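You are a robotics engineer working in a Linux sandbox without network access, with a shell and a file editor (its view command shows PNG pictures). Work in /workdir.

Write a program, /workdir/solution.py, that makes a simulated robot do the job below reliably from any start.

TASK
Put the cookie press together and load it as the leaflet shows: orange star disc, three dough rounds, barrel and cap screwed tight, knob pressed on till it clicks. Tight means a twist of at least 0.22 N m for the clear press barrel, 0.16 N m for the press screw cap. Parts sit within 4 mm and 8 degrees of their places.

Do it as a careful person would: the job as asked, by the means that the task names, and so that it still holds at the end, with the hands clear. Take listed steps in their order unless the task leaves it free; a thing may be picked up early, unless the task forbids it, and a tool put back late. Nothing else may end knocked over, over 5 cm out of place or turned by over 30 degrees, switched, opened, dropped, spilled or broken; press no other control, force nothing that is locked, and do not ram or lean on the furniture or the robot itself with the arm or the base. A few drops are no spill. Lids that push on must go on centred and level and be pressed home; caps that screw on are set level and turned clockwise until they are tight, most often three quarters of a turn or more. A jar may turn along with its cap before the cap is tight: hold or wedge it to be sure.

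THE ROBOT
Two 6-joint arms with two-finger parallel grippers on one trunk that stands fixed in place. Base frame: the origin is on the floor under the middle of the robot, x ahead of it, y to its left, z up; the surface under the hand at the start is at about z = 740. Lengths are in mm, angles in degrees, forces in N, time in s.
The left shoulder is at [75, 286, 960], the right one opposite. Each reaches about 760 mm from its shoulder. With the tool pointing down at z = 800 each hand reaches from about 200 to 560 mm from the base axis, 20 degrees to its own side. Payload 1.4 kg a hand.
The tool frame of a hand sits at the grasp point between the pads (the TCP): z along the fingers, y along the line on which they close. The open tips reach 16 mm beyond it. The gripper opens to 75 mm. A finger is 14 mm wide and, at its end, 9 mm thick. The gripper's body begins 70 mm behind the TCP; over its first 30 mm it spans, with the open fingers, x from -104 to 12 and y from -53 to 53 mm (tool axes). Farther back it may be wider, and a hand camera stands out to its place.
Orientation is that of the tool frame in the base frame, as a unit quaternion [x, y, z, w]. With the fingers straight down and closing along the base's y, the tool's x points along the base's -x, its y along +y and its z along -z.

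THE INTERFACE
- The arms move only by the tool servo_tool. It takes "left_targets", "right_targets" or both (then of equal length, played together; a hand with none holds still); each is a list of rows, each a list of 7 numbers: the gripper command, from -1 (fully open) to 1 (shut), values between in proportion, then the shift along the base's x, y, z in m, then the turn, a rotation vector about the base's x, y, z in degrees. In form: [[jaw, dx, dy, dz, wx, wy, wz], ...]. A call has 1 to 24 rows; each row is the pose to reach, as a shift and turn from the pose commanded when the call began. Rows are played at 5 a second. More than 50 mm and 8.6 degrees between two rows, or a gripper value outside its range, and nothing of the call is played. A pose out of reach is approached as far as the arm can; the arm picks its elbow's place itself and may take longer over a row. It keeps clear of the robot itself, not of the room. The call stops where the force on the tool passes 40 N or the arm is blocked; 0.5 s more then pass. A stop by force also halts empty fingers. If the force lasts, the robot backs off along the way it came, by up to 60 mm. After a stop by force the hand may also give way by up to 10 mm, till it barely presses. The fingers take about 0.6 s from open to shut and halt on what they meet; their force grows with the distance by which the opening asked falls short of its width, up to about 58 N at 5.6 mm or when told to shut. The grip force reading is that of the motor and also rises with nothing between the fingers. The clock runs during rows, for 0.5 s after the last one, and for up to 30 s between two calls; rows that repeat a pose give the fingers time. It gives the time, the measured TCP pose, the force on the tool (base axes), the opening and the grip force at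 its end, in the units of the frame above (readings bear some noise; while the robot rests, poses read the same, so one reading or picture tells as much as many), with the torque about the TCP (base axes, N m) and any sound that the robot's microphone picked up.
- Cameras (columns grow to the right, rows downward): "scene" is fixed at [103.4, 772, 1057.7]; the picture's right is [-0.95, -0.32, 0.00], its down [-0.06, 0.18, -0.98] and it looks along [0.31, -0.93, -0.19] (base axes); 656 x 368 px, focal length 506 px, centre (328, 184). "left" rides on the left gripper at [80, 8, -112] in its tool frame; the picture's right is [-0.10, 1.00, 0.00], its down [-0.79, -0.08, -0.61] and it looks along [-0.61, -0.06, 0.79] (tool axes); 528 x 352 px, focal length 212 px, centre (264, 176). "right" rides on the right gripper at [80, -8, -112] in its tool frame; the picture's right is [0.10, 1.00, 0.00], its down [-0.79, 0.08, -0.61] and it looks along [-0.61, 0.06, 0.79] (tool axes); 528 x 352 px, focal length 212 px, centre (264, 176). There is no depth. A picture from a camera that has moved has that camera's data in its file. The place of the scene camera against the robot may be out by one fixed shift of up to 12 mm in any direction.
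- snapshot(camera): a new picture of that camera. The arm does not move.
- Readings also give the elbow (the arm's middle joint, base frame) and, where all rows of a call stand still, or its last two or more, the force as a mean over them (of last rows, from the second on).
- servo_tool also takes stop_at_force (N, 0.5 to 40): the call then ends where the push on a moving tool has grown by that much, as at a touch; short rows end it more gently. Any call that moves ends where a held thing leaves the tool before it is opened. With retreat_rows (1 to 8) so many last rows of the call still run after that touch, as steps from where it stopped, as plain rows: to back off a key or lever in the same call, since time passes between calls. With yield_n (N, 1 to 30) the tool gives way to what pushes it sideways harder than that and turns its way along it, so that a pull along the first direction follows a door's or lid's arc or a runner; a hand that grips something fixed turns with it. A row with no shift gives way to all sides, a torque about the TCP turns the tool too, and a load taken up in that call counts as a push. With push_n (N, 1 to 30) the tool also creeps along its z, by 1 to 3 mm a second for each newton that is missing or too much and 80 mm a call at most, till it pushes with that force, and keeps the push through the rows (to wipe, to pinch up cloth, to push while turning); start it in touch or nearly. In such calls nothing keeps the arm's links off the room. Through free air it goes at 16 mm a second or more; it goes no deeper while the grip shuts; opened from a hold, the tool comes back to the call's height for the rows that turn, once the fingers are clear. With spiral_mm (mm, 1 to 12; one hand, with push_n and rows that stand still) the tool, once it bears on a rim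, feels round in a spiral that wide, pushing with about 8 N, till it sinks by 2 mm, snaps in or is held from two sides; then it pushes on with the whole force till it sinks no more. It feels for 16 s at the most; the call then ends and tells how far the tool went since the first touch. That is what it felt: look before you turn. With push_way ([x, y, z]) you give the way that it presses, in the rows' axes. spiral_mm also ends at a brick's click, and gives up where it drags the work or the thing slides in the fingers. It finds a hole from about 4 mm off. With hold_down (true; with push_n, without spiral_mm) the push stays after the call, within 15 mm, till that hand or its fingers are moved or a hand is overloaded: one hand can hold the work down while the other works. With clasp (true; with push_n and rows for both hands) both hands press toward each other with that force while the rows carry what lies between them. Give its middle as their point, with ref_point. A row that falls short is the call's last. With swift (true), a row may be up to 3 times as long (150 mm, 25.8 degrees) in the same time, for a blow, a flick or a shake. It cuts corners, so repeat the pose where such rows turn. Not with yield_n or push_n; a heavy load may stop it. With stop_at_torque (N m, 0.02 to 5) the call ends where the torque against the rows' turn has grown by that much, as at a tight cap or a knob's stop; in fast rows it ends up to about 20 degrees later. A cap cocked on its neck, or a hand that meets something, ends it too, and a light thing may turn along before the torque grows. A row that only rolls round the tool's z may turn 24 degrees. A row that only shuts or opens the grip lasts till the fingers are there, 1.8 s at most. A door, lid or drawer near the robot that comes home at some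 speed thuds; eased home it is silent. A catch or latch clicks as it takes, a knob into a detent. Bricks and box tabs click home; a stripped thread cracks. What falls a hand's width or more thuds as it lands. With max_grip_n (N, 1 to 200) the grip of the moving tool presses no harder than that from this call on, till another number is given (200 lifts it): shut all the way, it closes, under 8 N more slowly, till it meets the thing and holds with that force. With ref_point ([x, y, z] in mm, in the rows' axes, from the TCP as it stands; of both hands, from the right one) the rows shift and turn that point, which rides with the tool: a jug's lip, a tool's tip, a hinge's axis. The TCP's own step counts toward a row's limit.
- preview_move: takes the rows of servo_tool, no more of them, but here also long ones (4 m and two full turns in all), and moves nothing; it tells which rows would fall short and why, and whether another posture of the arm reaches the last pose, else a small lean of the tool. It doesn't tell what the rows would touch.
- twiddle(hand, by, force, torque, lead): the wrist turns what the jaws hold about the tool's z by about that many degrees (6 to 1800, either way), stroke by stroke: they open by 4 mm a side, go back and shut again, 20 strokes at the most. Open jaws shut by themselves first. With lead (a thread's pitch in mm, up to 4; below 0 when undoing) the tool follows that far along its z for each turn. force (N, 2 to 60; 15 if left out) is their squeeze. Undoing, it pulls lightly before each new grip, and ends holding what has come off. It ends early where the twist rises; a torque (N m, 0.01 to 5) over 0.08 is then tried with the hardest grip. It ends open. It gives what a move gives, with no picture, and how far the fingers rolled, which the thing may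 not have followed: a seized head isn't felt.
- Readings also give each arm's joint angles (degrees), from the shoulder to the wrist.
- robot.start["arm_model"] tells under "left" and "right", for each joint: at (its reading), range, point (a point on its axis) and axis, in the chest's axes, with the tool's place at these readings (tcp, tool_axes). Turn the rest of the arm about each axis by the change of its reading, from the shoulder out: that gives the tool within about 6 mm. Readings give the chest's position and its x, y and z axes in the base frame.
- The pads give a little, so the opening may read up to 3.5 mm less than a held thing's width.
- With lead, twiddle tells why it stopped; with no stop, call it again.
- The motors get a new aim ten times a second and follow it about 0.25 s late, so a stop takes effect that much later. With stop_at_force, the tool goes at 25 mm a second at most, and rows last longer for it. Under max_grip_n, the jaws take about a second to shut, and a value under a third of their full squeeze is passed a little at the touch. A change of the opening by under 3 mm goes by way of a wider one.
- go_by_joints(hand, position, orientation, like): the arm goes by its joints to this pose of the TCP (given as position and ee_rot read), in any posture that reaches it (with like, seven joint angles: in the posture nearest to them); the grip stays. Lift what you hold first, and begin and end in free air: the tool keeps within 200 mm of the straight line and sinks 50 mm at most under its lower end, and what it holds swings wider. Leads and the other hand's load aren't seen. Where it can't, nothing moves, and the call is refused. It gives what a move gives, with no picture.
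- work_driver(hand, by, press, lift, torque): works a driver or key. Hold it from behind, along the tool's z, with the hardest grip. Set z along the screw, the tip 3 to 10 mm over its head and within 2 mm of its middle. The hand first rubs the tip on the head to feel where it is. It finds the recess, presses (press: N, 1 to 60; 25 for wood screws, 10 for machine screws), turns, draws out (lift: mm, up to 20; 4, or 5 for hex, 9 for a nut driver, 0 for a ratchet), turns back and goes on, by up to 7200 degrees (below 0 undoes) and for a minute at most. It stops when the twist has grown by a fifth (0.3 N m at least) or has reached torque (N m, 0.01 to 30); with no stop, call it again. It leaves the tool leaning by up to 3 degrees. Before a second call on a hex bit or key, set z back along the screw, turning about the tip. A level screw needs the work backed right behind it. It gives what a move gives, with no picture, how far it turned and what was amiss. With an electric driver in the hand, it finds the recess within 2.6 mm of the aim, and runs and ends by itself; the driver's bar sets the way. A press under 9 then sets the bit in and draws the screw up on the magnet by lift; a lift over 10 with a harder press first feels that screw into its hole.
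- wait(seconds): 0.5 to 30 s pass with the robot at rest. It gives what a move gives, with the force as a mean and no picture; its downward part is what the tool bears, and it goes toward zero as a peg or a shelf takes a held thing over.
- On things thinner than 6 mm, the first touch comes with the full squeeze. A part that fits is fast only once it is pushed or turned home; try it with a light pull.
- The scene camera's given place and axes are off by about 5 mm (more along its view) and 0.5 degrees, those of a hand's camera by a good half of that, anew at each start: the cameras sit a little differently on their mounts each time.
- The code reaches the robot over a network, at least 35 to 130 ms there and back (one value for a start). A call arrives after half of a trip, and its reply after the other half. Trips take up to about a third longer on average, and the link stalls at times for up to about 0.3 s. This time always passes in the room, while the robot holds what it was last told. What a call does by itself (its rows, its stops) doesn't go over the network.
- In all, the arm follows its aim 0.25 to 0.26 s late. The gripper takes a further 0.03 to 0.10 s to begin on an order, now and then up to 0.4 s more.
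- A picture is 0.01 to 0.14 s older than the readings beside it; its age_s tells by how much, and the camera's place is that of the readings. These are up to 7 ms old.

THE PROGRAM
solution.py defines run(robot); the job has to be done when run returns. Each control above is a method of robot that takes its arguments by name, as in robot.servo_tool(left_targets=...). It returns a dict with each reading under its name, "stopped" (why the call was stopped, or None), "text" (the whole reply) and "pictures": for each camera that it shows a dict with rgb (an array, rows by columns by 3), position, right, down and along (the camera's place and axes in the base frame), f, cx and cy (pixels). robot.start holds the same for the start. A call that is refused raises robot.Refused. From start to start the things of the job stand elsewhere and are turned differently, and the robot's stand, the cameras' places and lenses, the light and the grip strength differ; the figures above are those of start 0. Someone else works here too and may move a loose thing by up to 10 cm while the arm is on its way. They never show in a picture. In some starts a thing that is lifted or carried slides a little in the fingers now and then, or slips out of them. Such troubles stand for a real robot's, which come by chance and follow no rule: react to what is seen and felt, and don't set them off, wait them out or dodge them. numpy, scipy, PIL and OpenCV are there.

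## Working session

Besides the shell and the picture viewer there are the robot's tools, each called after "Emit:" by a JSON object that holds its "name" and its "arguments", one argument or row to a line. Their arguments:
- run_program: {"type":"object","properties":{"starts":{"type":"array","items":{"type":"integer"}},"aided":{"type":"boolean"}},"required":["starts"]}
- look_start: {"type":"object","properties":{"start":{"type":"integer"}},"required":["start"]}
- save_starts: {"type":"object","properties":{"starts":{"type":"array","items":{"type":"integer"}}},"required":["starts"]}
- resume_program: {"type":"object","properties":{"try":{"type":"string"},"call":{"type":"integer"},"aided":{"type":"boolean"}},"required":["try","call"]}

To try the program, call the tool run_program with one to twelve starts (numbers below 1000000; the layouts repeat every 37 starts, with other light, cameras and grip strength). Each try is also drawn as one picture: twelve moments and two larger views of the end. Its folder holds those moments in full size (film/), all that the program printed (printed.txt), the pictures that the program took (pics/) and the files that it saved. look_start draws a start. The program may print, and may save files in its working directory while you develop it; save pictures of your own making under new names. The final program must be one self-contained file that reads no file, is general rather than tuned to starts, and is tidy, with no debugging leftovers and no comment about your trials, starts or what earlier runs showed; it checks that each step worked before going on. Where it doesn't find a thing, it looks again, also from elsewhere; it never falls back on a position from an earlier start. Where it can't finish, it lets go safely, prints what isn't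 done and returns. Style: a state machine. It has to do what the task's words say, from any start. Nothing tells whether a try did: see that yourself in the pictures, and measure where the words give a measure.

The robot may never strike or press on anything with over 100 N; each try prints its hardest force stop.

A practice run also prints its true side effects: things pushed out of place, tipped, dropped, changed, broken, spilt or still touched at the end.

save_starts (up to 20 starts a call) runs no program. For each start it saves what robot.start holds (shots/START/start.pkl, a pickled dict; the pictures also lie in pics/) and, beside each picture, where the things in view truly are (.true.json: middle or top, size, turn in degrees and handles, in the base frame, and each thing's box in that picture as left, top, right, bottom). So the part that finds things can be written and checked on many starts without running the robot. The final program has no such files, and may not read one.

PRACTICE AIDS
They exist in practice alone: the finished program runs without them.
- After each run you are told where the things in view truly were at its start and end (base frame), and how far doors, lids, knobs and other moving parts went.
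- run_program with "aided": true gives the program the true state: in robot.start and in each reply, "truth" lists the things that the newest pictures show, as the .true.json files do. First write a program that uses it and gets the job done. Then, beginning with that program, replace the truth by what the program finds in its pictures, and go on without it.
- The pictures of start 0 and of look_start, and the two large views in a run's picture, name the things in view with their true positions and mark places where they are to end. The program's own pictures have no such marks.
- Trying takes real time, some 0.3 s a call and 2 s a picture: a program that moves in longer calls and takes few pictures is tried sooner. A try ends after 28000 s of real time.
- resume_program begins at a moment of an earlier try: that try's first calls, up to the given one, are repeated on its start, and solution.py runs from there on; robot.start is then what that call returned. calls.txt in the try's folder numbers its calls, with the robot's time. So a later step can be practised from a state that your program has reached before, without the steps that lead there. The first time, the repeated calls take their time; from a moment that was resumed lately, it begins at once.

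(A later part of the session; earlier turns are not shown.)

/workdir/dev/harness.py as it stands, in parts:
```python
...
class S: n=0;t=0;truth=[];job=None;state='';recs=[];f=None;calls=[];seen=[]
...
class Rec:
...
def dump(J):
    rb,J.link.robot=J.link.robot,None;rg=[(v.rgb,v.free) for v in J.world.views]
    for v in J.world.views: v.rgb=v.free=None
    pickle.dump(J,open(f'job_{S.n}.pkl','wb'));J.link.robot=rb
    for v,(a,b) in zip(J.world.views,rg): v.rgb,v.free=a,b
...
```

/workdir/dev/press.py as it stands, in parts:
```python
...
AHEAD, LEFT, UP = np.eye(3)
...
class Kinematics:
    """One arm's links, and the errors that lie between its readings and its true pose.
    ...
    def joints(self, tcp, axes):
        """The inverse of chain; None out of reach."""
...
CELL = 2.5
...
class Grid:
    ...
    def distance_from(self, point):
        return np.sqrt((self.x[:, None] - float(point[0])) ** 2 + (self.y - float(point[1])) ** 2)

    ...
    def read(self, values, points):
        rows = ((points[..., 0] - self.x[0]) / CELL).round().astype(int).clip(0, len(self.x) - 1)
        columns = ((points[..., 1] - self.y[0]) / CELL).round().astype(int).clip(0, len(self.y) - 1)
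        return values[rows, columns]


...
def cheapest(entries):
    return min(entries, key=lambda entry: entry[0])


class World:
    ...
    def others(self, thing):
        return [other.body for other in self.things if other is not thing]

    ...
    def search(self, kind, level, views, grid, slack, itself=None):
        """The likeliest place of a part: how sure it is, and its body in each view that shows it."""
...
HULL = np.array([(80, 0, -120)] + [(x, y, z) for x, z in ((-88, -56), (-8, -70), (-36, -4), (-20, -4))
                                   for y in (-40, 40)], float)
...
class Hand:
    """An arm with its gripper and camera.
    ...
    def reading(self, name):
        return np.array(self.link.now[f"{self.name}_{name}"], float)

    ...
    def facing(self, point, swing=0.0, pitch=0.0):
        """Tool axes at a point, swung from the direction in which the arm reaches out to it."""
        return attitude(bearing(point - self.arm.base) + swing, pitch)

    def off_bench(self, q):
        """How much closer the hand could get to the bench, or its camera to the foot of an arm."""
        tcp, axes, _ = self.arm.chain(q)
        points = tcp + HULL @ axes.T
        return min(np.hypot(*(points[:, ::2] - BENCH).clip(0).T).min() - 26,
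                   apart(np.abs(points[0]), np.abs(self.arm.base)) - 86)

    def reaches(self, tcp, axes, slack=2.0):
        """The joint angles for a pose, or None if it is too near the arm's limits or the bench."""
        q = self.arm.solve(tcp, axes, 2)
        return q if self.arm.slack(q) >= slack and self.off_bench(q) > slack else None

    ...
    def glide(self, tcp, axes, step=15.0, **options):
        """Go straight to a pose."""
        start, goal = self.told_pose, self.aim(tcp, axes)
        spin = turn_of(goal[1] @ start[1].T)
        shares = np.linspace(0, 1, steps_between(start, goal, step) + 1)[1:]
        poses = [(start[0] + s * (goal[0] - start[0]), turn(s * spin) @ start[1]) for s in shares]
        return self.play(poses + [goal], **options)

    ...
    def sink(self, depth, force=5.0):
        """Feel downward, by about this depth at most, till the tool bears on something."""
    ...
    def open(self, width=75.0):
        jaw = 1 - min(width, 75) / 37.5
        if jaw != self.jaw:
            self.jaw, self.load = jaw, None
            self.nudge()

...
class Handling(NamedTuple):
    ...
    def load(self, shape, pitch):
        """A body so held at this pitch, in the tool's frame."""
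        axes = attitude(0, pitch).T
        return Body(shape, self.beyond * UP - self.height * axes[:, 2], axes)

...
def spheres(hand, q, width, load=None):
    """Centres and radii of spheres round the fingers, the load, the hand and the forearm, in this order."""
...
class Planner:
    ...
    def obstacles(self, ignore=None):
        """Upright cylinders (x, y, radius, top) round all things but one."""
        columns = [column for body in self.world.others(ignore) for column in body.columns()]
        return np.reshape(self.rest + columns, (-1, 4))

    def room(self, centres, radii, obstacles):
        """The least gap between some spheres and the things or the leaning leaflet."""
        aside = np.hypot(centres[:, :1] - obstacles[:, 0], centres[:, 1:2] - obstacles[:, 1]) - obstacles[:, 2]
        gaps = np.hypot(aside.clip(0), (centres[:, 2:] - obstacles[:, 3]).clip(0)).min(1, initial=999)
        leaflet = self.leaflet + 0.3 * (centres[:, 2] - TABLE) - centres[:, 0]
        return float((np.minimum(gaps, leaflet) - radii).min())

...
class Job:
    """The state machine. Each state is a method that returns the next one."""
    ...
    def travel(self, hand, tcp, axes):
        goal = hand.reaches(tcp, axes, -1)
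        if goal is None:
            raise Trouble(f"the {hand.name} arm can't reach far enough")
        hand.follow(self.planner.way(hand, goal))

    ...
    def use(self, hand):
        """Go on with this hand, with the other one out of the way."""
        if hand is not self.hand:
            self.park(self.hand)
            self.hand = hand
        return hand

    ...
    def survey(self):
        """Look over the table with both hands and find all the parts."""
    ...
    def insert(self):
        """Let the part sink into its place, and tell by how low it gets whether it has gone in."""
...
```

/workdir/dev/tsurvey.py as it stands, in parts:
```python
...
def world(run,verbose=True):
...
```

Emit:
{"name": "run_program", "arguments": {
  "starts": [1,2,3]
}}

```text
start 1: the program ran to its end; ended at 49 s after 334 calls; force stops 0; side effects: none; picture: runs/056_start1/film.png
truly, at the start (base frame, mm): press foot ring middle [346.0, -60.0, 752.0], turned 25.0 degrees; orange star disc middle [356.0, 92.0, 760.0], turned -91.0 degrees; cocoa dough round middle [277.0, -237.0, 755.0], turned 75.0 degrees; vanilla dough round middle [268.0, 4.0, 752.0], turned 9.0 degrees; cocoa dough round middle [452.0, -15.0, 752.0], turned -141.0 degrees; press plunger middle [419.0, 244.0, 785.0], turned 63.0 degrees; clear press barrel middle [507.0, -277.0, 787.0], turned 51.0 degrees; press screw cap middle [554.0, -149.0, 748.0], turned 169.0 degrees; red press knob middle [587.0, 148.0, 754.0], turned -43.0 degrees; yellow flower disc middle [276.0, 93.0, 760.0], turned -91.0 degrees; wooden disc rest middle [356.0, 92.0, 749.0], turned -91.0 degrees; small white board middle [363.0, -186.0, 743.0], turned -90.0 degrees; blue clover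 disc middle [436.0, 90.0, 760.0], turned -91.0 degrees; brown carton middle [288.0, 314.0, 754.0], turned -86.0 degrees; yellow carton middle [398.0, 314.0, 754.0], turned -95.0 degrees; clear square lid middle [333.0, -472.0, 760.0], turned -90.0 degrees
truly, at the end (base frame, mm): press foot ring middle [346.0, -60.0, 752.0], turned 25.0 degrees; orange star disc middle [356.0, 92.0, 760.0], turned -91.0 degrees; cocoa dough round middle [277.0, -237.0, 755.0], turned 75.0 degrees; vanilla dough round middle [268.0, 4.0, 752.0], turned 9.0 degrees; cocoa dough round middle [452.0, -15.0, 752.0], turned -141.0 degrees; press plunger middle [419.0, 244.0, 785.0], turned 63.0 degrees; clear press barrel middle [507.0, -277.0, 787.0], turned 51.0 degrees; press screw cap middle [554.0, -149.0, 748.0], turned 169.0 degrees; red press knob middle [587.0, 148.0, 754.0], turned -43.0 degrees; small white board middle [363.0, -186.0, 743.0], turned -90.0 degrees; brown carton middle [288.0, 314.0, 754.0], turned -86.0 degrees; pink cookie mailer right inner wall middle [350.0, 423.0, 741.0], turned to -0.0 degrees (shut 90.0, open 0.0); pink cookie mailer right wall top middle [350.0, 454.0, 741.0], turned to -0.0 degrees (shut 90.0, open 0.0); pink cookie mailer right outer wall middle [350.0, 486.0, 741.0], turned to -0.0 degrees (shut 90.0, open 0.0); yellow carton middle [398.0, 314.0, 754.0], turned -95.0 degrees; blue clover disc middle [436.0, 90.0, 760.0], turned -91.0 degrees
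truly, parts that move: pink cookie mailer right inner wall turns from 90 (shut) to 0 (open) degrees: -0 at the start, -0 to -0 on the way, -0 at the end; pink cookie mailer right wall top turns from 90 (shut) to 0 (open) degrees: -0 at the start, -0 to -0 on the way, -0 at the end; pink cookie mailer right outer wall turns from 90 (shut) to 0 (open) degrees: -0 at the start, -0 to -0 on the way, -0 at the end
right right hand would fall short: row 20, 21, 22, 23 (row 20: the arm would meet the robot's body; short by 6.0 mm and 0.0 degrees; no clear posture reaches the last pose from here) right hand would fall short: row 17, 18, 19, 20, 21, 22, 23 (row 17: the arm would meet the robot's body; short by 5.0 mm and 0.0 degrees; no clear posture reaches the last pose from here)

start 2: the program ran to its end; ended at 36 s after 334 calls; force stops 0; side effects: none; picture: runs/056_start2/film.png
truly, at the start (base frame, mm): press foot ring middle [522.0, 28.0, 752.0], turned -71.0 degrees; orange star disc middle [558.0, 171.0, 760.0], turned -90.0 degrees; cocoa dough round middle [410.0, -169.0, 752.0], turned -38.0 degrees; vanilla dough round middle [499.0, -175.0, 752.0], turned -98.0 degrees; cocoa dough round middle [435.0, 88.0, 752.0], turned 126.0 degrees; press plunger middle [744.0, 221.0, 785.0], turned 84.0 degrees; clear press barrel middle [676.0, 58.0, 787.0], turned 87.0 degrees; press screw cap middle [745.0, -153.0, 748.0], turned 110.0 degrees; red press knob middle [490.0, 244.0, 754.0], turned -20.0 degrees; yellow flower disc middle [478.0, 170.0, 760.0], turned -90.0 degrees; wooden disc rest middle [558.0, 171.0, 749.0], turned -90.0 degrees; brown carton middle [488.0, 414.0, 754.0], turned -86.0 degrees; small white board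 middle [563.0, -86.0, 743.0], turned -90.0 degrees; blue clover disc middle [638.0, 171.0, 760.0], turned -90.0 degrees; yellow carton middle [598.0, 414.0, 754.0], turned -95.0 degrees; clear square lid middle [533.0, -372.0, 760.0], turned -90.0 degrees
truly, at the end (base frame, mm): press foot ring middle [522.0, 28.0, 752.0], turned -71.0 degrees; orange star disc middle [558.0, 171.0, 760.0], turned -90.0 degrees; cocoa dough round middle [410.0, -169.0, 752.0], turned -38.0 degrees; vanilla dough round middle [499.0, -175.0, 752.0], turned -98.0 degrees; cocoa dough round middle [435.0, 88.0, 752.0], turned 126.0 degrees; press plunger middle [744.0, 221.0, 785.0], turned 84.0 degrees; clear press barrel middle [676.0, 58.0, 787.0], turned 87.0 degrees; press screw cap middle [745.0, -153.0, 748.0], turned 110.0 degrees; red press knob middle [490.0, 244.0, 754.0], turned -20.0 degrees; yellow flower disc middle [478.0, 170.0, 760.0], turned -90.0 degrees; wooden disc rest middle [558.0, 171.0, 749.0], turned -90.0 degrees; blue clover disc middle [638.0, 171.0, 760.0], turned -90.0 degrees; brown carton middle [488.0, 414.0, 754.0], turned -86.0 degrees; small white board middle [563.0, -86.0, 743.0], turned -90.0 degrees; yellow carton middle [598.0, 414.0, 754.0], turned -95.0 degrees; clear square lid middle [533.0, -372.0, 760.0], turned -90.0 degrees
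left left hand would fall short: row 22, 23 (row 22: the arm would meet the robot's body; short by 3.0 mm and 0.0 degrees; no clear posture reaches the last pose from here; it does with the tool turned by [-13.0, 27.0, 0.0] degrees about the base axes) left hand would fall short: row 19, 20, 21, 22, 23 (row 19: the arm would meet the robot's body; short by 3.0 mm and 0.0 degrees; no clear posture reaches the last pose from here; it does with the tool turned by [-24.0, 8.0, -16.0] degrees about the base axes)

start 3: the program ran to its end; ended at 47 s after 334 calls; force stops 0; side effects: none; picture: runs/056_start3/film.png
truly, at the start (base frame, mm): press foot ring middle [365.0, -30.0, 752.0], turned -159.0 degrees; orange star disc middle [504.0, 82.0, 760.0], turned -101.0 degrees; cocoa dough round middle [377.0, -202.0, 758.0], turned -125.0 degrees; vanilla dough round middle [690.0, -89.0, 752.0], turned -173.0 degrees; cocoa dough round middle [473.0, -230.0, 758.0], turned 51.0 degrees; press plunger middle [446.0, -62.0, 785.0], turned 80.0 degrees; clear press barrel middle [624.0, -262.0, 787.0], turned 159.0 degrees; press screw cap middle [603.0, -53.0, 748.0], turned -98.0 degrees; red press knob middle [693.0, 60.0, 754.0], turned 53.0 degrees; yellow flower disc middle [425.0, 97.0, 760.0], turned -101.0 degrees; small white board middle [456.0, -191.0, 743.0], turned -109.0 degrees; wooden disc rest middle [504.0, 82.0, 749.0], turned -101.0 degrees; brown carton middle [388.0, 314.0, 754.0], turned -86.0 degrees; blue clover disc middle [583.0, 68.0, 760.0], turned -101.0 degrees; clear square lid middle [433.0, -472.0, 760.0], turned -90.0 degrees; yellow carton middle [498.0, 314.0, 754.0], turned -95.0 degrees
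truly, at the end (base frame, mm): press foot ring middle [365.0, -30.0, 752.0], turned -159.0 degrees; orange star disc middle [504.0, 82.0, 760.0], turned -101.0 degrees; cocoa dough round middle [377.0, -202.0, 758.0], turned -125.0 degrees; vanilla dough round middle [690.0, -89.0, 752.0], turned -173.0 degrees; cocoa dough round middle [473.0, -230.0, 758.0], turned 51.0 degrees; press plunger middle [446.0, -62.0, 785.0], turned 80.0 degrees; clear press barrel middle [624.0, -262.0, 787.0], turned 159.0 degrees; press screw cap middle [603.0, -53.0, 748.0], turned -98.0 degrees; red press knob middle [693.0, 60.0, 754.0], turned 53.0 degrees; small white board middle [456.0, -191.0, 743.0], turned -109.0 degrees; brown carton middle [388.0, 314.0, 754.0], turned -86.0 degrees; pink cookie mailer right front ear middle [371.0, 497.0, 741.0], turned to -0.0 degrees (shut 90.0, open 0.0); yellow flower disc middle [425.0, 97.0, 760.0], turned -101.0 degrees; wooden disc rest middle [504.0, 82.0, 749.0], turned -101.0 degrees; pink cookie mailer right inner wall middle [450.0, 423.0, 741.0], turned to -0.0 degrees (shut 90.0, open 0.0); pink cookie mailer right wall top middle [450.0, 454.0, 741.0], turned to -0.0 degrees (shut 90.0, open 0.0)
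truly, parts that move: pink cookie mailer right inner wall turns from 90 (shut) to 0 (open) degrees: -0 at the start, -0 to -0 on the way, -0 at the end; pink cookie mailer right front ear turns from 90 (shut) to 0 (open) degrees: -0 at the start, -0 to -0 on the way, -0 at the end; pink cookie mailer right wall top turns from 90 (shut) to 0 (open) degrees: -0 at the start, -0 to -0 on the way, -0 at the end; pink cookie mailer right outer wall turns from 90 (shut) to 0 (open) degrees: -0 at the start, -0 to -0 on the way, -0 at the end; pink cookie mailer front wall turns from 90 (shut) to 0 (open) degrees: 0 at the start, 0 to 0 on the way, 0 at the end
right right hand would fall short: row 21, 22, 23 (row 21: the arm would meet the robot's body; short by 6.0 mm and 0.0 degrees; no clear posture reaches the last pose from here; it does with the tool turned by [12.0, 26.0, 11.0] degrees about the base axes) right hand would fall short: row 19, 20, 21, 22, 23 (row 19: the arm would meet the robot's body; short by 4.0 mm and 0.0 degrees; no clear posture reaches the last pose from here)
```

```bash
cd /workdir; cat > tmp/hull.py <<'E'
import sys,re,pickle; sys.path.insert(0,'/workdir/dev')
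from press import *
np.set_printoptions(precision=1,suppress=True,linewidth=200)
D=[]
K={1:Kinematics(1),-1:Kinematics(-1)}
class H: pass
def off(side,p,a):
    h=H();h.arm=K[side];return Hand.off_bench(h,K[side].joints(p,a))
c=Counter()
for s in (1,2,3):
    for side,a,pitch,pts,t in pickle.load(open(f'/workdir/runs/056_start{s}/prev.pkl','rb')):
        m=re.search(r'\(row (\d+): ([^;]*); short by ([\d.]+)',t)
        c[m[2] if m else t[:30]]+=1
        if m and 'body' in m[2] and int(m[1])>6: D.append((side,a,pitch,pts[int(m[1])-6]+2*AHEAD))
        elif m and 'body' in m[2]: c['early']+=1;print('early',side,round(pitch),m[1],pts[0],K[side].joints(pts[0],a)) if c['early']<12 else 0
print(c)
pickle.dump(D,open('/workdir/tmp/hull.pkl','wb'))
o=np.array([off(s,p,a) for s,a,_,p in D]);P=np.array([d[2] for d in D])
for lo in range(-50,70,10):
    k=(P>=lo)&(P<lo+10)
    if k.any(): print(lo,k.sum(),np.percentile(o[k],[0,10,50,90,100]))
for i in np.argsort(-o)[:12]:
    s,a,pitch,p=D[i];print(round(o[i]),s,round(pitch),p,K[s].joints(p,a),'edge in tool',(np.array([165,p[1],853])-p)@a)
E
python3 tmp/hull.py
```

```text
early -1 -50 5 [206.  -79.6 806.7] [ 69.8  62.1  78.8  86.3 107.4 -15.5]
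early -1 -41 5 [ 200.  -109.   867.1] [48.6 45.2 88.8 86.9 84.3  6.5]
early -1 30 5 [ 236.  -186.   777.8] [  21.6   14.4  141.7   36.8   62.8 -116.6]
early 1 -47 6 [ 341.  -144.4  755.7] [ 74.4  71.3  64.5  38.9 136.8 -97.2]
early -1 -27 5 [194.  -29.6 875.6] [65.8 46.  75.  86.4 92.6 -4.9]
early -1 -46 5 [197.  -63.2 755.9] [59.3 72.9 66.4 86.8 89.1  0.9]
early -1 52 5 [194.   -2.6 811.6] [  48.    35.1  107.5   58.3   41.2 -116.9]
Counter({"the arm would meet the robot's body": 841, 'every row is in reach': 149, 'early': 7})
-50 106 [-22.  -13.6  -6.1   3.5  31.5]
-40 116 [-22.1 -13.6  -6.6   1.6   3.7]
-30 120 [-16.9 -10.   -5.5   1.1   4. ]
-20 126 [-19.   -9.7  -4.5  -0.4   5.2]
-10 128 [-20.1 -10.5  -2.6   1.8   5.4]
0 35 [-18.5 -11.9  -4.4   3.7   8. ]
10 35 [-18.7 -12.1  -2.    6.    8.7]
20 42 [-22.2 -13.8  -4.8   5.6   9.3]
30 28 [-21.9 -17.9  -6.4   4.8  13.8]
40 38 [-21.  -17.  -12.3  -1.1   8.8]
50 28 [-22.9 -17.6 -12.7  -2.2   2.3]
60 32 [-22.4 -20.8 -12.5   9.3  26.6]
32 -1 -48 [327.  -58.3 780.6] [ 66.6  50.6 104.6  39.2 136.4 -70.6] edge in tool [ -32.9   96.7 -145.1]
27 -1 70 [329.   88.6 770.3] [ 62.6  46.5 133.2 -67.5 113.5   9.2] edge in tool [ -32.6   99.7 -150.8]
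23 1 -40 [322.  -86.4 784.6] [  73.3   52.    93.    28.4  129.9 -100.2] edge in tool [ -74.   -24.2 -152.6]
14 -1 36 [179.  -48.7 877.6] [ 73.1 -11.8 143.1  19.1 112.4  33.9] edge in tool [24.   7.7 12.8]
12 -1 36 [170.   98.  875.9] [ 82.9  38.9  77.6  71.9 124.8 104.4] edge in tool [17.2 -1.6 15.9]
12 -1 -50 [307.   27.4 825.4] [ 74.   58.2  77.   65.9 136.5 -62. ] edge in tool [ -53.8   81.1 -107. ]
11 1 68 [ 343.  -150.1  761.2] [ 71.5  56.7  95.3 -16.9 148.   40.4] edge in tool [ -18.5  -16.6 -198.7]
11 -1 -49 [307.   82.5 839.1] [ 77.   46.5  94.8  34.  139.1 -96.2] edge in tool [ -81.    22.2 -115.3]
11 1 63 [ 209.  -158.8  870.1] [ 60.9  26.3 119.8 -20.5  50.1 -24.7] edge in tool [  9.6 -42.1  19. ]
9 -1 70 [259.  108.7 776.5] [ 61.1  44.  140.1 -73.7  81.   -3.4] edge in tool [-61.1  88.7 -55.6]
9 -1 23 [ 204.  -309.3  876.8] [  5.8 -24.  146.3  61.8 112.5 100.6] edge in tool [  6.8 -38.9  23. ]
9 -1 23 [ 180.  -220.4  874.3] [ 43.2 -32.5 151.2  52.6 111.9  67.8] edge in tool [20.8 -6.6 14.2]
```

```bash
cd /workdir; cat > tmp/hull2.py <<'E'
import sys,re,pickle; sys.path.insert(0,'/workdir/dev')
from press import *
np.set_printoptions(precision=1,suppress=True,linewidth=200)
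D=pickle.load(open('/workdir/tmp/hull.pkl','rb'));K={1:Kinematics(1),-1:Kinematics(-1)}
Pp=np.array([d[3] for d in D]);A=np.array([d[1] for d in D]);S=np.array([d[0] for d in D])
def off(H):
    pts=Pp[:,None]+np.einsum('nij,kj->nki',A,H)
    d=np.hypot((pts[...,0]-165).clip(0),(pts[...,2]-853).clip(0))-26
    return np.minimum(d.min(1),np.hypot(np.abs(pts[:,0,0])-60,np.abs(pts[:,0,1])-300)-86),d.argmin(1)
def rep(H):
    o,k=off(np.array(H,float));print(np.percentile(o,[0,10,50,90,97,99,100]),(o>2).sum(),(o>6).sum());return o,k
rep(HULL)
base=[(80,0,-120)]
for L in ([(-88,-56),(-8,-70),(-36,-4),(-20,-4),(-72,-100),(-44,-160)],[(-88,-56),(-8,-70),(-36,-4),(-4,2),(-72,-100),(-44,-160)],
  [(-84,-70),(-8,-70),(-20,-20),(-4,2),(-60,-150)],[(-86,-70),(-8,-70),(-10,-20),(-4,2),(-56,-160)],[(-86,-70),(-8,-70),(-8,-2),(-56,-160)],[(-86,-70),(-8,-70),(-8,-2),(-50,-170)],[(-86,-70),(-8,-70),(-4,2),(-50,-170)]):
    o,k=rep(base+[(x,y,z) for x,z in L for y in(-40,40)])
for i in np.argsort(-o)[:14]:
    s,a,pitch,p=D[i];print(round(o[i]),k[i],s,round(pitch),p,K[s].joints(p,a),'x in tool',a[0]*10)
E
python3 tmp/hull2.py
```

```text
[-22.9 -13.8  -5.3   2.1   6.7  10.5  31.5] 89 26
[-22.9 -14.4  -5.5   1.9   5.    8.5  13.8] 81 17
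[-26.  -18.8 -12.3  -5.   -2.4  -0.3  11.4] 4 2
[-26.  -18.8 -11.9  -2.6   3.3   9.4  25.2] 33 16
[-26.  -18.6 -12.   -3.1   3.8   9.5  17.8] 36 20
[-26.  -15.9  -9.3  -1.4   3.8   9.1  17.8] 37 19
[-26.  -15.5  -9.3  -1.4   3.8   9.1  15.7] 38 18
[-26.  -18.4 -12.   -2.6   3.9   9.6  16.6] 37 19
17 6 -1 31 [ 240.  -127.4  788.2] [  32.9   15.7  135.9   34.2   59.5 -101.4] x in tool [ 5.8 -7.3 -3.5]
14 2 -1 26 [242.  206.  788.7] [ 67.1  63.1  52.2  51.   67.4 -57.5] x in tool [ 5.4 -7.9 -2.7]
14 1 1 -3 [ 263.  -141.4  827.9] [ 71.6  58.2  53.2  69.2  93.4 -78.6] x in tool [8.7 5.  0.5]
13 1 1 14 [ 242.  -144.9  802.9] [  68.1   55.8   61.7   65.    76.3 -100.2] x in tool [ 9.5  2.1 -2.4]
12 2 -1 38 [230.   11.1 776.3] [ 50.5  34.4 111.6  36.9  52.3 -94.5] x in tool [ 6.4 -5.9 -5. ]
11 0 1 68 [ 343.  -150.1  761.2] [ 71.5  56.7  95.3 -16.9 148.   40.4] x in tool [-3.7  0.9  9.2]
10 2 -1 -15 [ 241.  -327.6  842. ] [ 19.  -11.6 152.7  39.7 104.8 -87. ] x in tool [ 2.7 -9.6  0.7]
10 6 -1 40 [227.   26.  773.2] [ 51.4  37.3 108.   38.2  50.2 -95.4] x in tool [ 6.3 -5.7 -5.3]
10 6 -1 14 [ 234.  -183.2  821.3] [ 34.6  -1.4 143.6  39.3  76.1 -96. ] x in tool [ 6.3 -7.6 -1.6]
10 6 -1 20 [229.  102.2 818. ] [ 65.1  40.8  85.5  48.6  70.2 -75.3] x in tool [ 7.3 -6.3 -2.7]
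9 8 -1 70 [329.   88.6 770.3] [ 62.6  46.5 133.2 -67.5 113.5   9.2] x in tool [-2.7 -6.1  7.4]
9 6 -1 -7 [240.  -31.7 824.9] [ 63.1  31.8 101.8  51.8  94.2 -37.9] x in tool [ 1.9 -9.8  0.2]
9 2 -1 9 [ 246.  -181.1  798.2] [ 36.7   5.3 143.8  27.9  81.2 -70.9] x in tool [ 3.  -9.5 -0.5]
8 1 1 -9 [276.  -87.1 826.3] [ 68.8  53.1  64.6  66.3  97.8 -62.4] x in tool [6.5 7.5 1. ]
```

```bash
cd /workdir; cat > tmp/short.py <<'E'
import sys,pickle,glob; sys.path.insert(0,'/workdir/dev')
from press import *
np.set_printoptions(precision=1,suppress=True,linewidth=200)
E=[]
for d in sorted(glob.glob('/workdir/runs/05[014]_*')):
    try: R,C=pickle.load(open(d+'/recs.pkl','rb'))
    except Exception as e: continue
    last=None
    for c in C:
        if c[2]=='servo_tool':
            h='left' if 'left_targets' in c[3] else 'right';o=c[4]
            if last and not o['stopped'] and len(c[3])==1 and np.abs(c[3][h+'_targets'][-1][1:4]).max()>0:
                e=np.array(o[h+'_position'])-last[h+'_position']-1000*np.array(c[3][h+'_targets'][-1][1:4])
                E.append((np.linalg.norm(e),d[-11:],c[0],c[1],len(c[3][h+'_targets']),e,np.array(o[h+'_joint angles'])))
            last=o
E.sort(key=lambda e:-e[0]);print(len(E),np.percentile([e[0] for e in E],[50,90,99,99.9]))
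for e in [e for e in E if e[1]!='/054_start1'][:22]: print('%.0f'%e[0],*e[1:])
E
python3 tmp/short.py
cat > solution.py <<'E'
import numpy as np
def run(robot):
    s=robot.start
    print(s['left_position'],s['left_joint angles'])
    r=robot.preview_move(left_targets=[[-1,*(k/6*np.array([-.0099,-.0019,-.027])),0,0,0] for k in range(1,9)]);print(r['text'][:300])
    for k in range(1,9):
        r=robot.servo_tool(left_targets=[[-1,-.00165,-.0003,-.0045,0,0,0]]*2);print(r['left_position'],r['left_wrist_force'],r['left_torque'])
    robot.snapshot(camera='scene');robot.snapshot(camera='left')
E
```

```text
6337 [ 2.4  6.5 13.4 21.5]
50 050_start29 160 run_down 6 [ -0.2  -0.5 -50. ] [ 70.2  46.    0.   71.3  62.6  89.9 -24.4]
22 /050_start4 156 run_down 7 [  2.3   3.4 -21.2] [ 12.5  34.5   0.   84.6  61.2  90.7 102.1]
21 051_start69 164 recover 7 [ -9.6  12.3 -14.6] [ 58.4  16.4   0.  129.    3.2  82.6 -17.8]
21 050_start29 443 run_down 6 [  2.2  -2.3 -21. ] [ 70.8  44.8   0.   63.3  72.8  90.5 -33.3]
21 050_start31 341 run_down 7 [ -1.8   0.7 -20.5] [ 56.6  34.3   0.   79.7  64.9  89.4 106.5]
20 050_start29 454 run_down 6 [  1.4   1.1 -20.3] [ 70.9  44.7   0.   63.2  72.9  90.5 -28.8]
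20 051_start41 234 run_down 7 [  0.6   2.9 -19.5] [ 12.6  34.3   0.   84.4  61.6  91.3 102.7]
20 050_start36 128 run_down 6 [  1.8  -0.9 -19.5] [  32.2   35.9    0.    82.2   62.1   91.6 -101.7]
19 051_start69 162 relocate 7 [  9.1 -11.7  12.2] [ 58.9  25.7   0.  127.4  -8.2  83.2 -17.7]
19 050_start36 413 run_down 7 [  3.9   0.4 -18.5] [  32.5   34.4    0.    80.    66.2   91.6 -102. ]
19 051_start41 438 run_down 7 [  0.9   2.  -18.6] [ 11.4  32.6   0.   83.3  64.5  90.6 102.1]
19 051_start41 246 run_down 7 [  1.2   2.3 -18.6] [ 11.9  33.3   0.   85.8  61.1  91.1 102.4]
18 051_start41 89 feel_disc 4 [ -1.8  -0.7 -18.2] [ 22.6  51.3   0.   76.3  52.9  90.6 -42.7]
18 /050_start4 170 run_down 7 [  0.9   5.7 -17.4] [ 12.2  33.    0.   85.7  61.9  91.  102.4]
18 /050_start4 368 run_down 7 [ -0.2   3.8 -17.6] [ 11.4  30.1   0.   87.3  62.8  90.7 102.3]
17 051_start39 376 draw_near 6 [ -7.8  -2.4 -15.5] [  6.3  55.9   0.   91.8 -19.   84.1  84.8]
17 050_start40 129 run_down 7 [ -1.6   1.8 -17.2] [ 35.   28.3   0.   92.9  56.2  88.8 103.8]
17 /054_start5 76 drop 7 [ -2.   -4.6 -16.3] [-13.4  67.7   0.   48.1  80.5  63.9  56.6]
17 /054_start0 140 drop 5 [ -7.1   1.8 -15.3] [24.2 52.9  0.  78.6 49.3 60.6 88.4]
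17 050_start36 86 feel_disc 5 [ -2.5   0.8 -16.5] [ 30.8  53.1   0.   72.5  55.3  91.6 -38.8]
17 /050_start4 92 feel_disc 6 [ -3.4  -1.3 -16.3] [14.8 51.6  0.  75.5 53.6 91.  39.6]
17 050_start33 78 feel_disc 6 [ -2.7  -2.2 -16.2] [31.  49.4  0.  79.2 50.4 87.9 43.1]
```

Emit:
{"name": "resume_program", "arguments": {
  "try": "054_start30",
  "call": 55
}}

```text
start 30: the program ran to its end; ended at 120 s after 11 calls; force stops 0; side effects: press slug is still touched; picture: runs/057_start30/film.png
truly, at the start (base frame, mm): press foot ring middle [295.0, 42.0, 752.0], turned -68.0 degrees; orange star disc middle [350.0, 138.0, 760.0], turned -88.0 degrees; cocoa dough round middle [495.0, 39.0, 752.0], turned -31.0 degrees; vanilla dough round middle [397.0, 10.0, 752.0], turned -77.0 degrees; cocoa dough round middle [281.0, -49.0, 758.0], turned -90.0 degrees; press plunger middle [353.0, -175.0, 785.0], turned -94.0 degrees; clear press barrel middle [462.0, 219.0, 787.0], turned -111.0 degrees; press screw cap middle [560.0, -140.0, 748.0], turned -63.0 degrees; red press knob middle [562.0, 60.0, 754.0], turned -99.0 degrees; small white board middle [363.0, -86.0, 743.0], turned -90.0 degrees; yellow flower disc middle [270.0, 135.0, 760.0], turned -88.0 degrees; wooden disc rest middle [350.0, 138.0, 749.0], turned -88.0 degrees; blue clover disc middle [430.0, 141.0, 760.0], turned -88.0 degrees; brown carton middle [288.0, 414.0, 754.0], turned -86.0 degrees; yellow carton middle [398.0, 414.0, 754.0], turned -95.0 degrees; clear square lid middle [333.0, -372.0, 760.0], turned -90.0 degrees
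truly, at the end (base frame, mm): press foot ring middle [295.0, 42.0, 752.0], turned -68.0 degrees; orange star disc middle [350.0, 138.0, 760.0], turned -88.0 degrees; cocoa dough round middle [495.0, 39.0, 752.0], turned -31.0 degrees; vanilla dough round middle [397.0, 2.0, 752.0], turned -77.0 degrees; cocoa dough round middle [281.0, -49.0, 758.0], turned -90.0 degrees; press plunger middle [353.0, -175.0, 785.0], turned -94.0 degrees; clear press barrel middle [462.0, 219.0, 787.0], turned -111.0 degrees; press screw cap middle [537.0, -52.0, 748.0], turned -53.0 degrees; red press knob middle [562.0, 60.0, 754.0], turned -99.0 degrees; yellow flower disc middle [270.0, 135.0, 760.0], turned -88.0 degrees; wooden disc rest middle [350.0, 138.0, 749.0], turned -88.0 degrees; small white board middle [363.0, -86.0, 743.0], turned -90.0 degrees; blue clover disc middle [430.0, 141.0, 760.0], turned -88.0 degrees; clear square lid middle [333.0, -372.0, 760.0], turned -90.0 degrees; clear gift box middle [333.0, -572.0, 758.0], turned -90.0 degrees; red divider strip middle [466.0, -477.0, 760.0], turned -90.0 degrees
truly, parts that move: pink cookie mailer right inner wall turns from 90 (shut) to 0 (open) degrees: -0 at the start, -0 to -0 on the way, -0 at the end; pink cookie mailer right wall top turns from 90 (shut) to 0 (open) degrees: -0 at the start, -0 to -0 on the way, -0 at the end; pink cookie mailer right front ear turns from 90 (shut) to 0 (open) degrees: -0 at the start, -0 to -0 on the way, -0 at the end
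[307.3, 43.6, 791.8] [32.7, 56.7, 0.0, 75.7, 69.7, 70.2, 38.6]
every row is in reach
[305.7, 43.4, 786.6] [-0.3, 0.8, 1.2] [-0.01, 0.0, -0.03]
[304.8, 42.7, 782.1] [-1.8, 1.1, 1.4] [0.02, 0.01, -0.01]
[303.9, 42.7, 777.8] [0.2, 0.1, -0.1] [-0.01, -0.02, -0.04]
[301.3, 42.2, 774.3] [0.6, -0.5, 2.5] [0.0, -0.21, 0.04]
[301.2, 41.8, 774.0] [1.5, -0.1, 3.1] [-0.02, -0.32, 0.09]
[300.7, 40.5, 773.8] [3.2, 1.3, 5.3] [-0.11, -0.7, 0.15]
[300.5, 39.4, 773.5] [3.7, 0.0, 8.1] [-0.17, -0.94, 0.25]
[301.1, 34.3, 771.6] [1.8, 0.4, 7.8] [-0.16, -0.85, 0.16]
```

```bash
cd /workdir; cat > dev/hullprobe.py <<'E'
from harness import *
def probe(robot):
    S.f=open('log.txt','w');S.until=99;rb=Rec(robot);J=S.job=Job(rb)
    J.survey();P=J.planner
    margin=cv2.distanceTransform(np.pad(P.bare,1),cv2.DIST_L2,5)[1:-1,1:-1]*CELL
    for o in J.world.others(None): margin=np.minimum(margin,P.grid.distance_from(o.foot)-o.shape.radius)
    for pitch in (0,-30,-40,-50,-60,50,60,70,85):
        best=(math.inf,None)
        for h in J.hands:
            for x,y in itertools.product(range(260,640,20),range(-280,281,20)):
                if P.grid.read(margin,np.array([x,y]))<15: continue
                for sw in range(-105,106,15):
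                    a=h.facing(np.array([x,y,0]),sw,pitch)
                    pts=np.array([(0,45,16),(0,-45,16),(-104,53,-58),(-104,-53,-58),(104,0,-100),(-104,0,-58),(0,0,16)])@a.T
                    low=pts[:,2].min();tcp=np.array([x,y,740-low])
                    q=h.reaches(tcp,a,6)
                    if q is None or q[2]<45: continue
                    near=(tcp+pts)[pts[:,2]<low+25]
                    c=-min(P.grid.read(margin,near).min(),40)-min(40,P.room(*spheres(h,q,75),P.obstacles()))
                    best=cheapest([best,(c,(h,tcp,a))])
        h,tcp,a=best[1];J.use(h).open();J.travel(h,tcp+30*UP,a);h.glide(tcp+12*UP,a,6);h.sink(30,2);h.sink(8,2)
        p,R=h.pose;z=R.T@UP
        print(pitch,h.name,'cost %.0f'%best[0],'tcp height %.1f'%(p[2]-740),'up in tool',z.round(3),'torque',h.reading('torque')@R*100,h.reading('wrist_force'))
        h.glide(tcp+50*UP,a,8)
E
cat > solution.py <<'E'
import sys; sys.path.insert(0,'/workdir/dev')
from hullprobe import probe
def run(robot): probe(robot)
E
```

```text
(no output)
```

Emit:
{"name": "run_program", "arguments": {
  "starts": [1,6]
}}

```text
start 1: the program ran to its end; ended at 264 s after 87 calls; force stops 0; side effects: none; picture: runs/058_start1/film.png
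truly, at the start (base frame, mm): press foot ring middle [346.0, -60.0, 752.0], turned 25.0 degrees; orange star disc middle [356.0, 92.0, 760.0], turned -91.0 degrees; cocoa dough round middle [277.0, -237.0, 755.0], turned 75.0 degrees; vanilla dough round middle [268.0, 4.0, 752.0], turned 9.0 degrees; cocoa dough round middle [452.0, -15.0, 752.0], turned -141.0 degrees; press plunger middle [419.0, 244.0, 785.0], turned 63.0 degrees; clear press barrel middle [507.0, -277.0, 787.0], turned 51.0 degrees; press screw cap middle [554.0, -149.0, 748.0], turned 169.0 degrees; red press knob middle [587.0, 148.0, 754.0], turned -43.0 degrees; yellow flower disc middle [276.0, 93.0, 760.0], turned -91.0 degrees; wooden disc rest middle [356.0, 92.0, 749.0], turned -91.0 degrees; small white board middle [363.0, -186.0, 743.0], turned -90.0 degrees; blue clover disc middle [436.0, 90.0, 760.0], turned -91.0 degrees; brown carton middle [288.0, 314.0, 754.0], turned -86.0 degrees; yellow carton middle [398.0, 314.0, 754.0], turned -95.0 degrees; clear square lid middle [333.0, -472.0, 760.0], turned -90.0 degrees
truly, at the end (base frame, mm): press foot ring middle [346.0, -60.0, 752.0], turned 25.0 degrees; orange star disc middle [356.0, 92.0, 760.0], turned -91.0 degrees; cocoa dough round middle [277.0, -237.0, 755.0], turned 75.0 degrees; vanilla dough round middle [268.0, 4.0, 752.0], turned 9.0 degrees; cocoa dough round middle [452.0, -15.0, 752.0], turned -141.0 degrees; press plunger middle [419.0, 244.0, 785.0], turned 63.0 degrees; clear press barrel middle [507.0, -277.0, 787.0], turned 51.0 degrees; press screw cap middle [554.0, -149.0, 748.0], turned 169.0 degrees; red press knob middle [587.0, 148.0, 754.0], turned -43.0 degrees; small white board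 middle [363.0, -186.0, 743.0], turned -90.0 degrees; blue clover disc middle [436.0, 90.0, 760.0], turned -91.0 degrees; clear square lid middle [333.0, -472.0, 760.0], turned -90.0 degrees; leaflet middle [767.0, -58.0, 873.0], turned -88.0 degrees; wooden disc rest middle [356.0, 92.0, 749.0], turned -91.0 degrees; yellow flower disc middle [276.0, 93.0, 760.0], turned -91.0 degrees; red divider strip middle [466.0, -577.0, 760.0], turned -90.0 degrees
truly, parts that move: pink cookie mailer right inner wall turns from 90 (shut) to 0 (open) degrees: -0 at the start, -0 to -0 on the way, -0 at the end; pink cookie mailer right wall top turns from 90 (shut) to 0 (open) degrees: -0 at the start, -0 to -0 on the way, -0 at the end; pink cookie mailer right outer wall turns from 90 (shut) to 0 (open) degrees: -0 at the start, -0 to -0 on the way, -0 at the end; pink cookie mailer right front ear turns from 90 (shut) to 0 (open) degrees: -0 at the start, -0 to -0 on the way, -0 at the end; pink cookie mailer right lid wing turns from 90 (shut) to 0 (open) degrees: 0 at the start, 0 to 0 on the way, 0 at the end; pink cookie mailer right back ear turns from 90 (shut) to 0 (open) degrees: 0 at the start, 0 to 0 on the way, 0 at the end
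0 left cost -80 tcp height 14.1 up in tool [ 0.  0. -1.] torque [21.6 -7.9 -0.9] [-1.   0.2  5.3]
-30 left cost -72 tcp height 36.6 up in tool [ 0.5  0.  -0.9] torque [-18.6 -31.9  -0.9] [-1.5 -0.2  4. ]
-40 left cost -72 tcp height 45.8 up in tool [ 0.6 -0.  -0.8] torque [-26.1 -28.4  -4.9] [-1.5  0.8  4.5]
-50 left cost -71 tcp height 53.9 up in tool [ 0.8  0.  -0.6] torque [-11.6 -31.4  -5.1] [-2.2 -1.4  3.7]
-60 right cost -66 tcp height 54.9 up in tool [ 0.9 -0.  -0.5] torque [ -9.  -43.9  11. ] [-3.2 -0.7  4.9]
50 left cost -80 tcp height 11.6 up in tool [-0.8 -0.  -0.6] torque [11.7  7.7 -1.7] [-3.1  1.3  4. ]
60 left cost -80 tcp height 22.0 up in tool [-0.9  0.  -0.5] torque [-14.7  60.   -1.8] [-2.6 -0.4  3.1]
70 left cost -80 tcp height 50.4 up in tool [-0.9 -0.  -0.3] torque [-17.8  64.   -7.4] [-2.7  1.7  5. ]
85 left cost -80 tcp height 87.7 up in tool [-1.   0.  -0.1] torque [ -1.7  20.4 -12.4] [-1.5  1.1  1.7]

start 6: the program ran to its end; ended at 248 s after 88 calls; force stops 0; side effects: none; picture: runs/058_start6/film.png
truly, at the start (base frame, mm): press foot ring middle [416.0, -41.0, 752.0], turned 37.0 degrees; orange star disc middle [368.0, 114.0, 760.0], turned -90.0 degrees; cocoa dough round middle [293.0, -53.0, 752.0], turned 28.0 degrees; vanilla dough round middle [432.0, -221.0, 752.0], turned 165.0 degrees; cocoa dough round middle [339.0, 219.0, 752.0], turned 18.0 degrees; press plunger middle [499.0, 13.0, 785.0], turned -91.0 degrees; clear press barrel middle [534.0, -218.0, 787.0], turned -16.0 degrees; press screw cap middle [548.0, -107.0, 748.0], turned 85.0 degrees; red press knob middle [594.0, 198.0, 754.0], turned -65.0 degrees; yellow flower disc middle [288.0, 114.0, 760.0], turned -90.0 degrees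; wooden disc rest middle [368.0, 114.0, 749.0], turned -90.0 degrees; clear square lid middle [333.0, -422.0, 760.0], turned -90.0 degrees; blue clover disc middle [448.0, 114.0, 760.0], turned -90.0 degrees; clear gift box middle [333.0, -622.0, 758.0], turned -90.0 degrees; brown carton middle [288.0, 364.0, 754.0], turned -86.0 degrees; red divider strip middle [466.0, -527.0, 760.0], turned -90.0 degrees
truly, at the end (base frame, mm): press foot ring middle [416.0, -41.0, 752.0], turned 37.0 degrees; orange star disc middle [368.0, 114.0, 760.0], turned -90.0 degrees; cocoa dough round middle [293.0, -53.0, 752.0], turned 28.0 degrees; vanilla dough round middle [432.0, -221.0, 752.0], turned 165.0 degrees; cocoa dough round middle [339.0, 219.0, 752.0], turned 18.0 degrees; press plunger middle [499.0, 13.0, 785.0], turned -91.0 degrees; clear press barrel middle [534.0, -218.0, 787.0], turned -16.0 degrees; press screw cap middle [548.0, -107.0, 748.0], turned 85.0 degrees; red press knob middle [594.0, 198.0, 754.0], turned -65.0 degrees; small white board middle [363.0, -136.0, 743.0], turned -90.0 degrees; clear square lid middle [333.0, -422.0, 760.0], turned -90.0 degrees; red divider strip middle [466.0, -527.0, 760.0], turned -90.0 degrees; wooden disc rest middle [368.0, 114.0, 749.0], turned -90.0 degrees; yellow flower disc middle [288.0, 114.0, 760.0], turned -90.0 degrees; clear gift box middle [333.0, -622.0, 758.0], turned -90.0 degrees; blue clover disc middle [448.0, 114.0, 760.0], turned -90.0 degrees
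truly, parts that move: pink cookie mailer right inner wall turns from 90 (shut) to 0 (open) degrees: -0 at the start, -0 to -0 on the way, -0 at the end; pink cookie mailer right wall top turns from 90 (shut) to 0 (open) degrees: -0 at the start, -0 to -0 on the way, -0 at the end; pink cookie mailer right outer wall turns from 90 (shut) to 0 (open) degrees: -0 at the start, -0 to -0 on the way, -0 at the end; pink cookie mailer right front ear turns from 90 (shut) to 0 (open) degrees: -0 at the start, -0 to -0 on the way, -0 at the end
0 left cost -80 tcp height 14.5 up in tool [-0.  0. -1.] torque [16.4 -2.4 -0. ] [-1.   0.1  3.7]
-30 left cost -62 tcp height 17.7 up in tool [ 0.5 -0.  -0.9] torque [-11.  -20.7   3. ] [-1.8  0.2  4.7]
-40 left cost -62 tcp height 23.0 up in tool [ 0.6 -0.  -0.8] torque [ 22.4 -43.6  -4.6] [-2.4  0.3  4.1]
-50 left cost -78 tcp height 40.5 up in tool [ 0.8  0.  -0.6] torque [ 12.3 -36.4  -0.9] [-3.2 -0.5  3.9]
-60 left cost -80 tcp height 56.7 up in tool [ 0.9  0.  -0.5] torque [ 27.4 -45.    1.3] [-3.2  0.   5.8]
50 left cost -80 tcp height 13.3 up in tool [-0.8 -0.  -0.6] torque [-3.1  2.1  0.6] [-4.  -0.5  4.6]
60 left cost -80 tcp height 23.8 up in tool [-0.9 -0.  -0.5] torque [ -2.7 102.1  -5.9] [-2.1  0.3  4.8]
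70 left cost -80 tcp height 54.6 up in tool [-0.9 -0.  -0.3] torque [11.7 60.   8. ] [-0.3  4.4  4.9]
85 left cost -80 tcp height 91.3 up in tool [-1.  -0.  -0.1] torque [ 7.2 21.   9.6] [-0.3  1.1  1.5]
```

```bash
cd /workdir; python3 - <<'E'
import sys; sys.path.insert(0,'/workdir/dev')
from show import *
R,C=load('054_start6')
for r in R:
    if r['tag']=='look' and r['n'] in (111,130):
        print([t for t in r['truth'] if t.get('tilt',0)>20], r['lost'].axes[:,2])
E
cat dev/ed.py; cat dev/tplan2.py; cat dev/tcover.py; cat dev/sum2.sh dev/brief.sh
```

```text
[{'name': 'clear press barrel', 'centre': [525.0, -191.0, 764.0], 'size': [48.0, 48.0, 95.0], 'yaw': 28.0, 'tilt': 90, 'foot_top_z': [740.0, 788.0]}] [-0.42510624  0.8341558   0.35138125]
[{'name': 'press plunger', 'centre': [416.0, 247.0, 753.0], 'size': [41.0, 41.0, 90.0], 'yaw': -130.0, 'tilt': 102, 'foot_top_z': [719.0, 787.0]}, {'name': 'clear press barrel', 'centre': [525.0, -191.0, 764.0], 'size': [48.0, 48.0, 95.0], 'yaw': 28.0, 'tilt': 90, 'foot_top_z': [740.0, 788.0]}] [-0.26789504  0.96341458  0.00803712]
def sub(f,a,b,c=1):
    s=open(f).read();assert s.count(a)>=1,(f,a);assert c==0 or s.count(a)==c,(f,a,s.count(a));open(f,'w').write(s.replace(a,b))
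A,B,C,D,E_,F,G=['/workdir/src/'+n+'.py' for n in('a_geometry','b_shapes','c_vision','d_world','e_hands','f_plan','g_job')]
from tplan import *
for s in map(int,sys.argv[1:]):
    t0=time.time();J=fake(s);P=J.planner;o=[]
    try: place,J.main=P.site(J.press,J.hands)
    except Trouble as e: print(s,e);continue
    mv=apart(place,J.press.body.foot);o.append(f"{J.main.name[0]}{apart(place,J.main.arm.base):.0f}/{apart(place,J.other(J.main).arm.base):.0f}")
    def tell(t,g,pre=''):
        if g is None: o.append(pre+t.kind.name.upper()+'!!');return
        J.hand=g.hand;p=np.degrees(np.arccos(-g.axes[2,2]));c=P.strain(g.hand,[g.pose(t.body,b) for b in(0,25,50)],g.handling.opening,P.obstacles(t),16);e=min(g.hand.reaches(*g.pose(t.body,b))[2] for b in(0,50))
        if p>26+20*(t.kind is DISC) or c>12 or e<42 or pre: o.append(f"{pre}{t.kind.name[:3]}:{g.hand.name[0]}{p:.0f}"+(f"(c{c:.0f})" if c>12 else '')+(f"e{e:.0f}" if e<42 else ''))
    if mv>5: tell(J.press,J.best_grip(J.press,HANDLING[RING],place))
    J.press.body=Body(RING.shape,place)
    for k,st in list(enumerate(STEPS))[:int(__import__("os").environ.get("K",9))]:
        J.done=k;J.moves=0;J.part=t=min([t for t in J.world.things if t.kind is st.kind],key=lambda t:apart(t.body.foot,place));J.before=J.press.kind
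        for _ in range(4):
            g=J.press_grip()
            if g: break
            H=HANDLING[t.kind];g=J.best_grip(t,H) or (J.best_grip(t,H.stretched()) if t.body.shape.height>20 else None);tell(t,g,'>')
            if not g: break
            t.body=Body(t.body.shape,next(P.spots(t,g.hand,J.main)));J.moves+=1
        tell(t,g)
        if g:
            L=g.handling.load(t.kind.shape,np.degrees(np.arccos(-g.axes[2,2]))-st.lean);c,sw=P.delivery(g.hand,L,place,(st.release,st.mouth+st.gap),J.press)
            if c>15: o.append(f'{t.kind.name[:3]}-d{c:.0f}')
        J.world.things.remove(t);J.restack(st.seat)
        if st.twist:
            h=J.main;g=J.screwing_grip();h.load=g.handling.load(J.press.kind.shape,0)
            c=P.strain(h,[upright(h,h.load,place+z*UP,sw) for sw,z in((110,0),(110,50),(0,0),(-110,0),(-110,50))],75,P.obstacles(J.press),16)
            if c>10: o.append(f'screw{c:.0f}')
            J.world.things.remove(J.press);setpose(J,h,h.reaches(*g.pose(J.press.body)))
            try: m,p=P.meeting(h,J.other(h))
            except Trouble: o.append('MEET!!')
            J.world.things.append(J.press);h.load=None
    print(s,*o,flush=True)
from tplan import *
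J=fake(29);P=J.planner;J.main=J.hands[1]
kind={'c':COCOA,'b':BARREL,'p':PLUNGER,'a':CAP,'k':KNOB,'r':RING,'d':DISC}
P.rest=[];J.press=None
for k in sys.argv[1]:
    K=kind[k];print(K.name)
    for x in (166,172,178,186):
        o=[]
        for y in range(-300,301,60):
            t=Thing(K,Body(K.shape,[x,y,740]));J.world.things=[t]
            g=J.best_grip(t,HANDLING[K])
            o.append(' -- ' if g is None else '%s%+3.0f'%(g.hand.name[0],pitch_of(t.body.within(*g.pose(t.body)))))
        print(x,*o,flush=True)
# sh dev/sum2.sh run : troubles only
for d in /workdir/runs/${1}*; do echo "== $(basename $d): $(tail -1 $d/log.txt) | retries: $(grep "SUNK" $d/log.txt | awk '{d=$(NF-2)-$NF; if (d>4||d<-4) printf "%s:%s %.1f ", $1, substr($4,1,3), d}') | err: $(grep "ERR" $d/log.txt | sed 's/ t[0-9]* .*ERR//' | awk '{if ($5>2.4||$5<-2.4||$7>2.4||$7<-2.4) printf "%s:%s(%s,%s,%s)p%s ", $1,$2,$5,$7,$9,$11}')"
grep "TROUBLE\|TRACE.*True\|Error\|left the tool\|crack\|thud" $d/log.txt | sed -e 's/  */ /g' | cut -c1-${W:-130} | head -${N:-6}
done
# sh dev/brief.sh run from to : compact log lines between call numbers
awk -v a=$2 -v b=$3 '$1>=a && $1<=b' /workdir/runs/$1/log.txt | grep -v settle | sed -e 's/  */ /g' -e "s/'stop_at_force'/sf/;s/'stop_at_torque'/st/;s/'max_grip_n'/g/;s/'push_n'/p/;s/ {}//;s/measure //;s/stopped in row/stop/" | cut -c1-${4:-175}
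```

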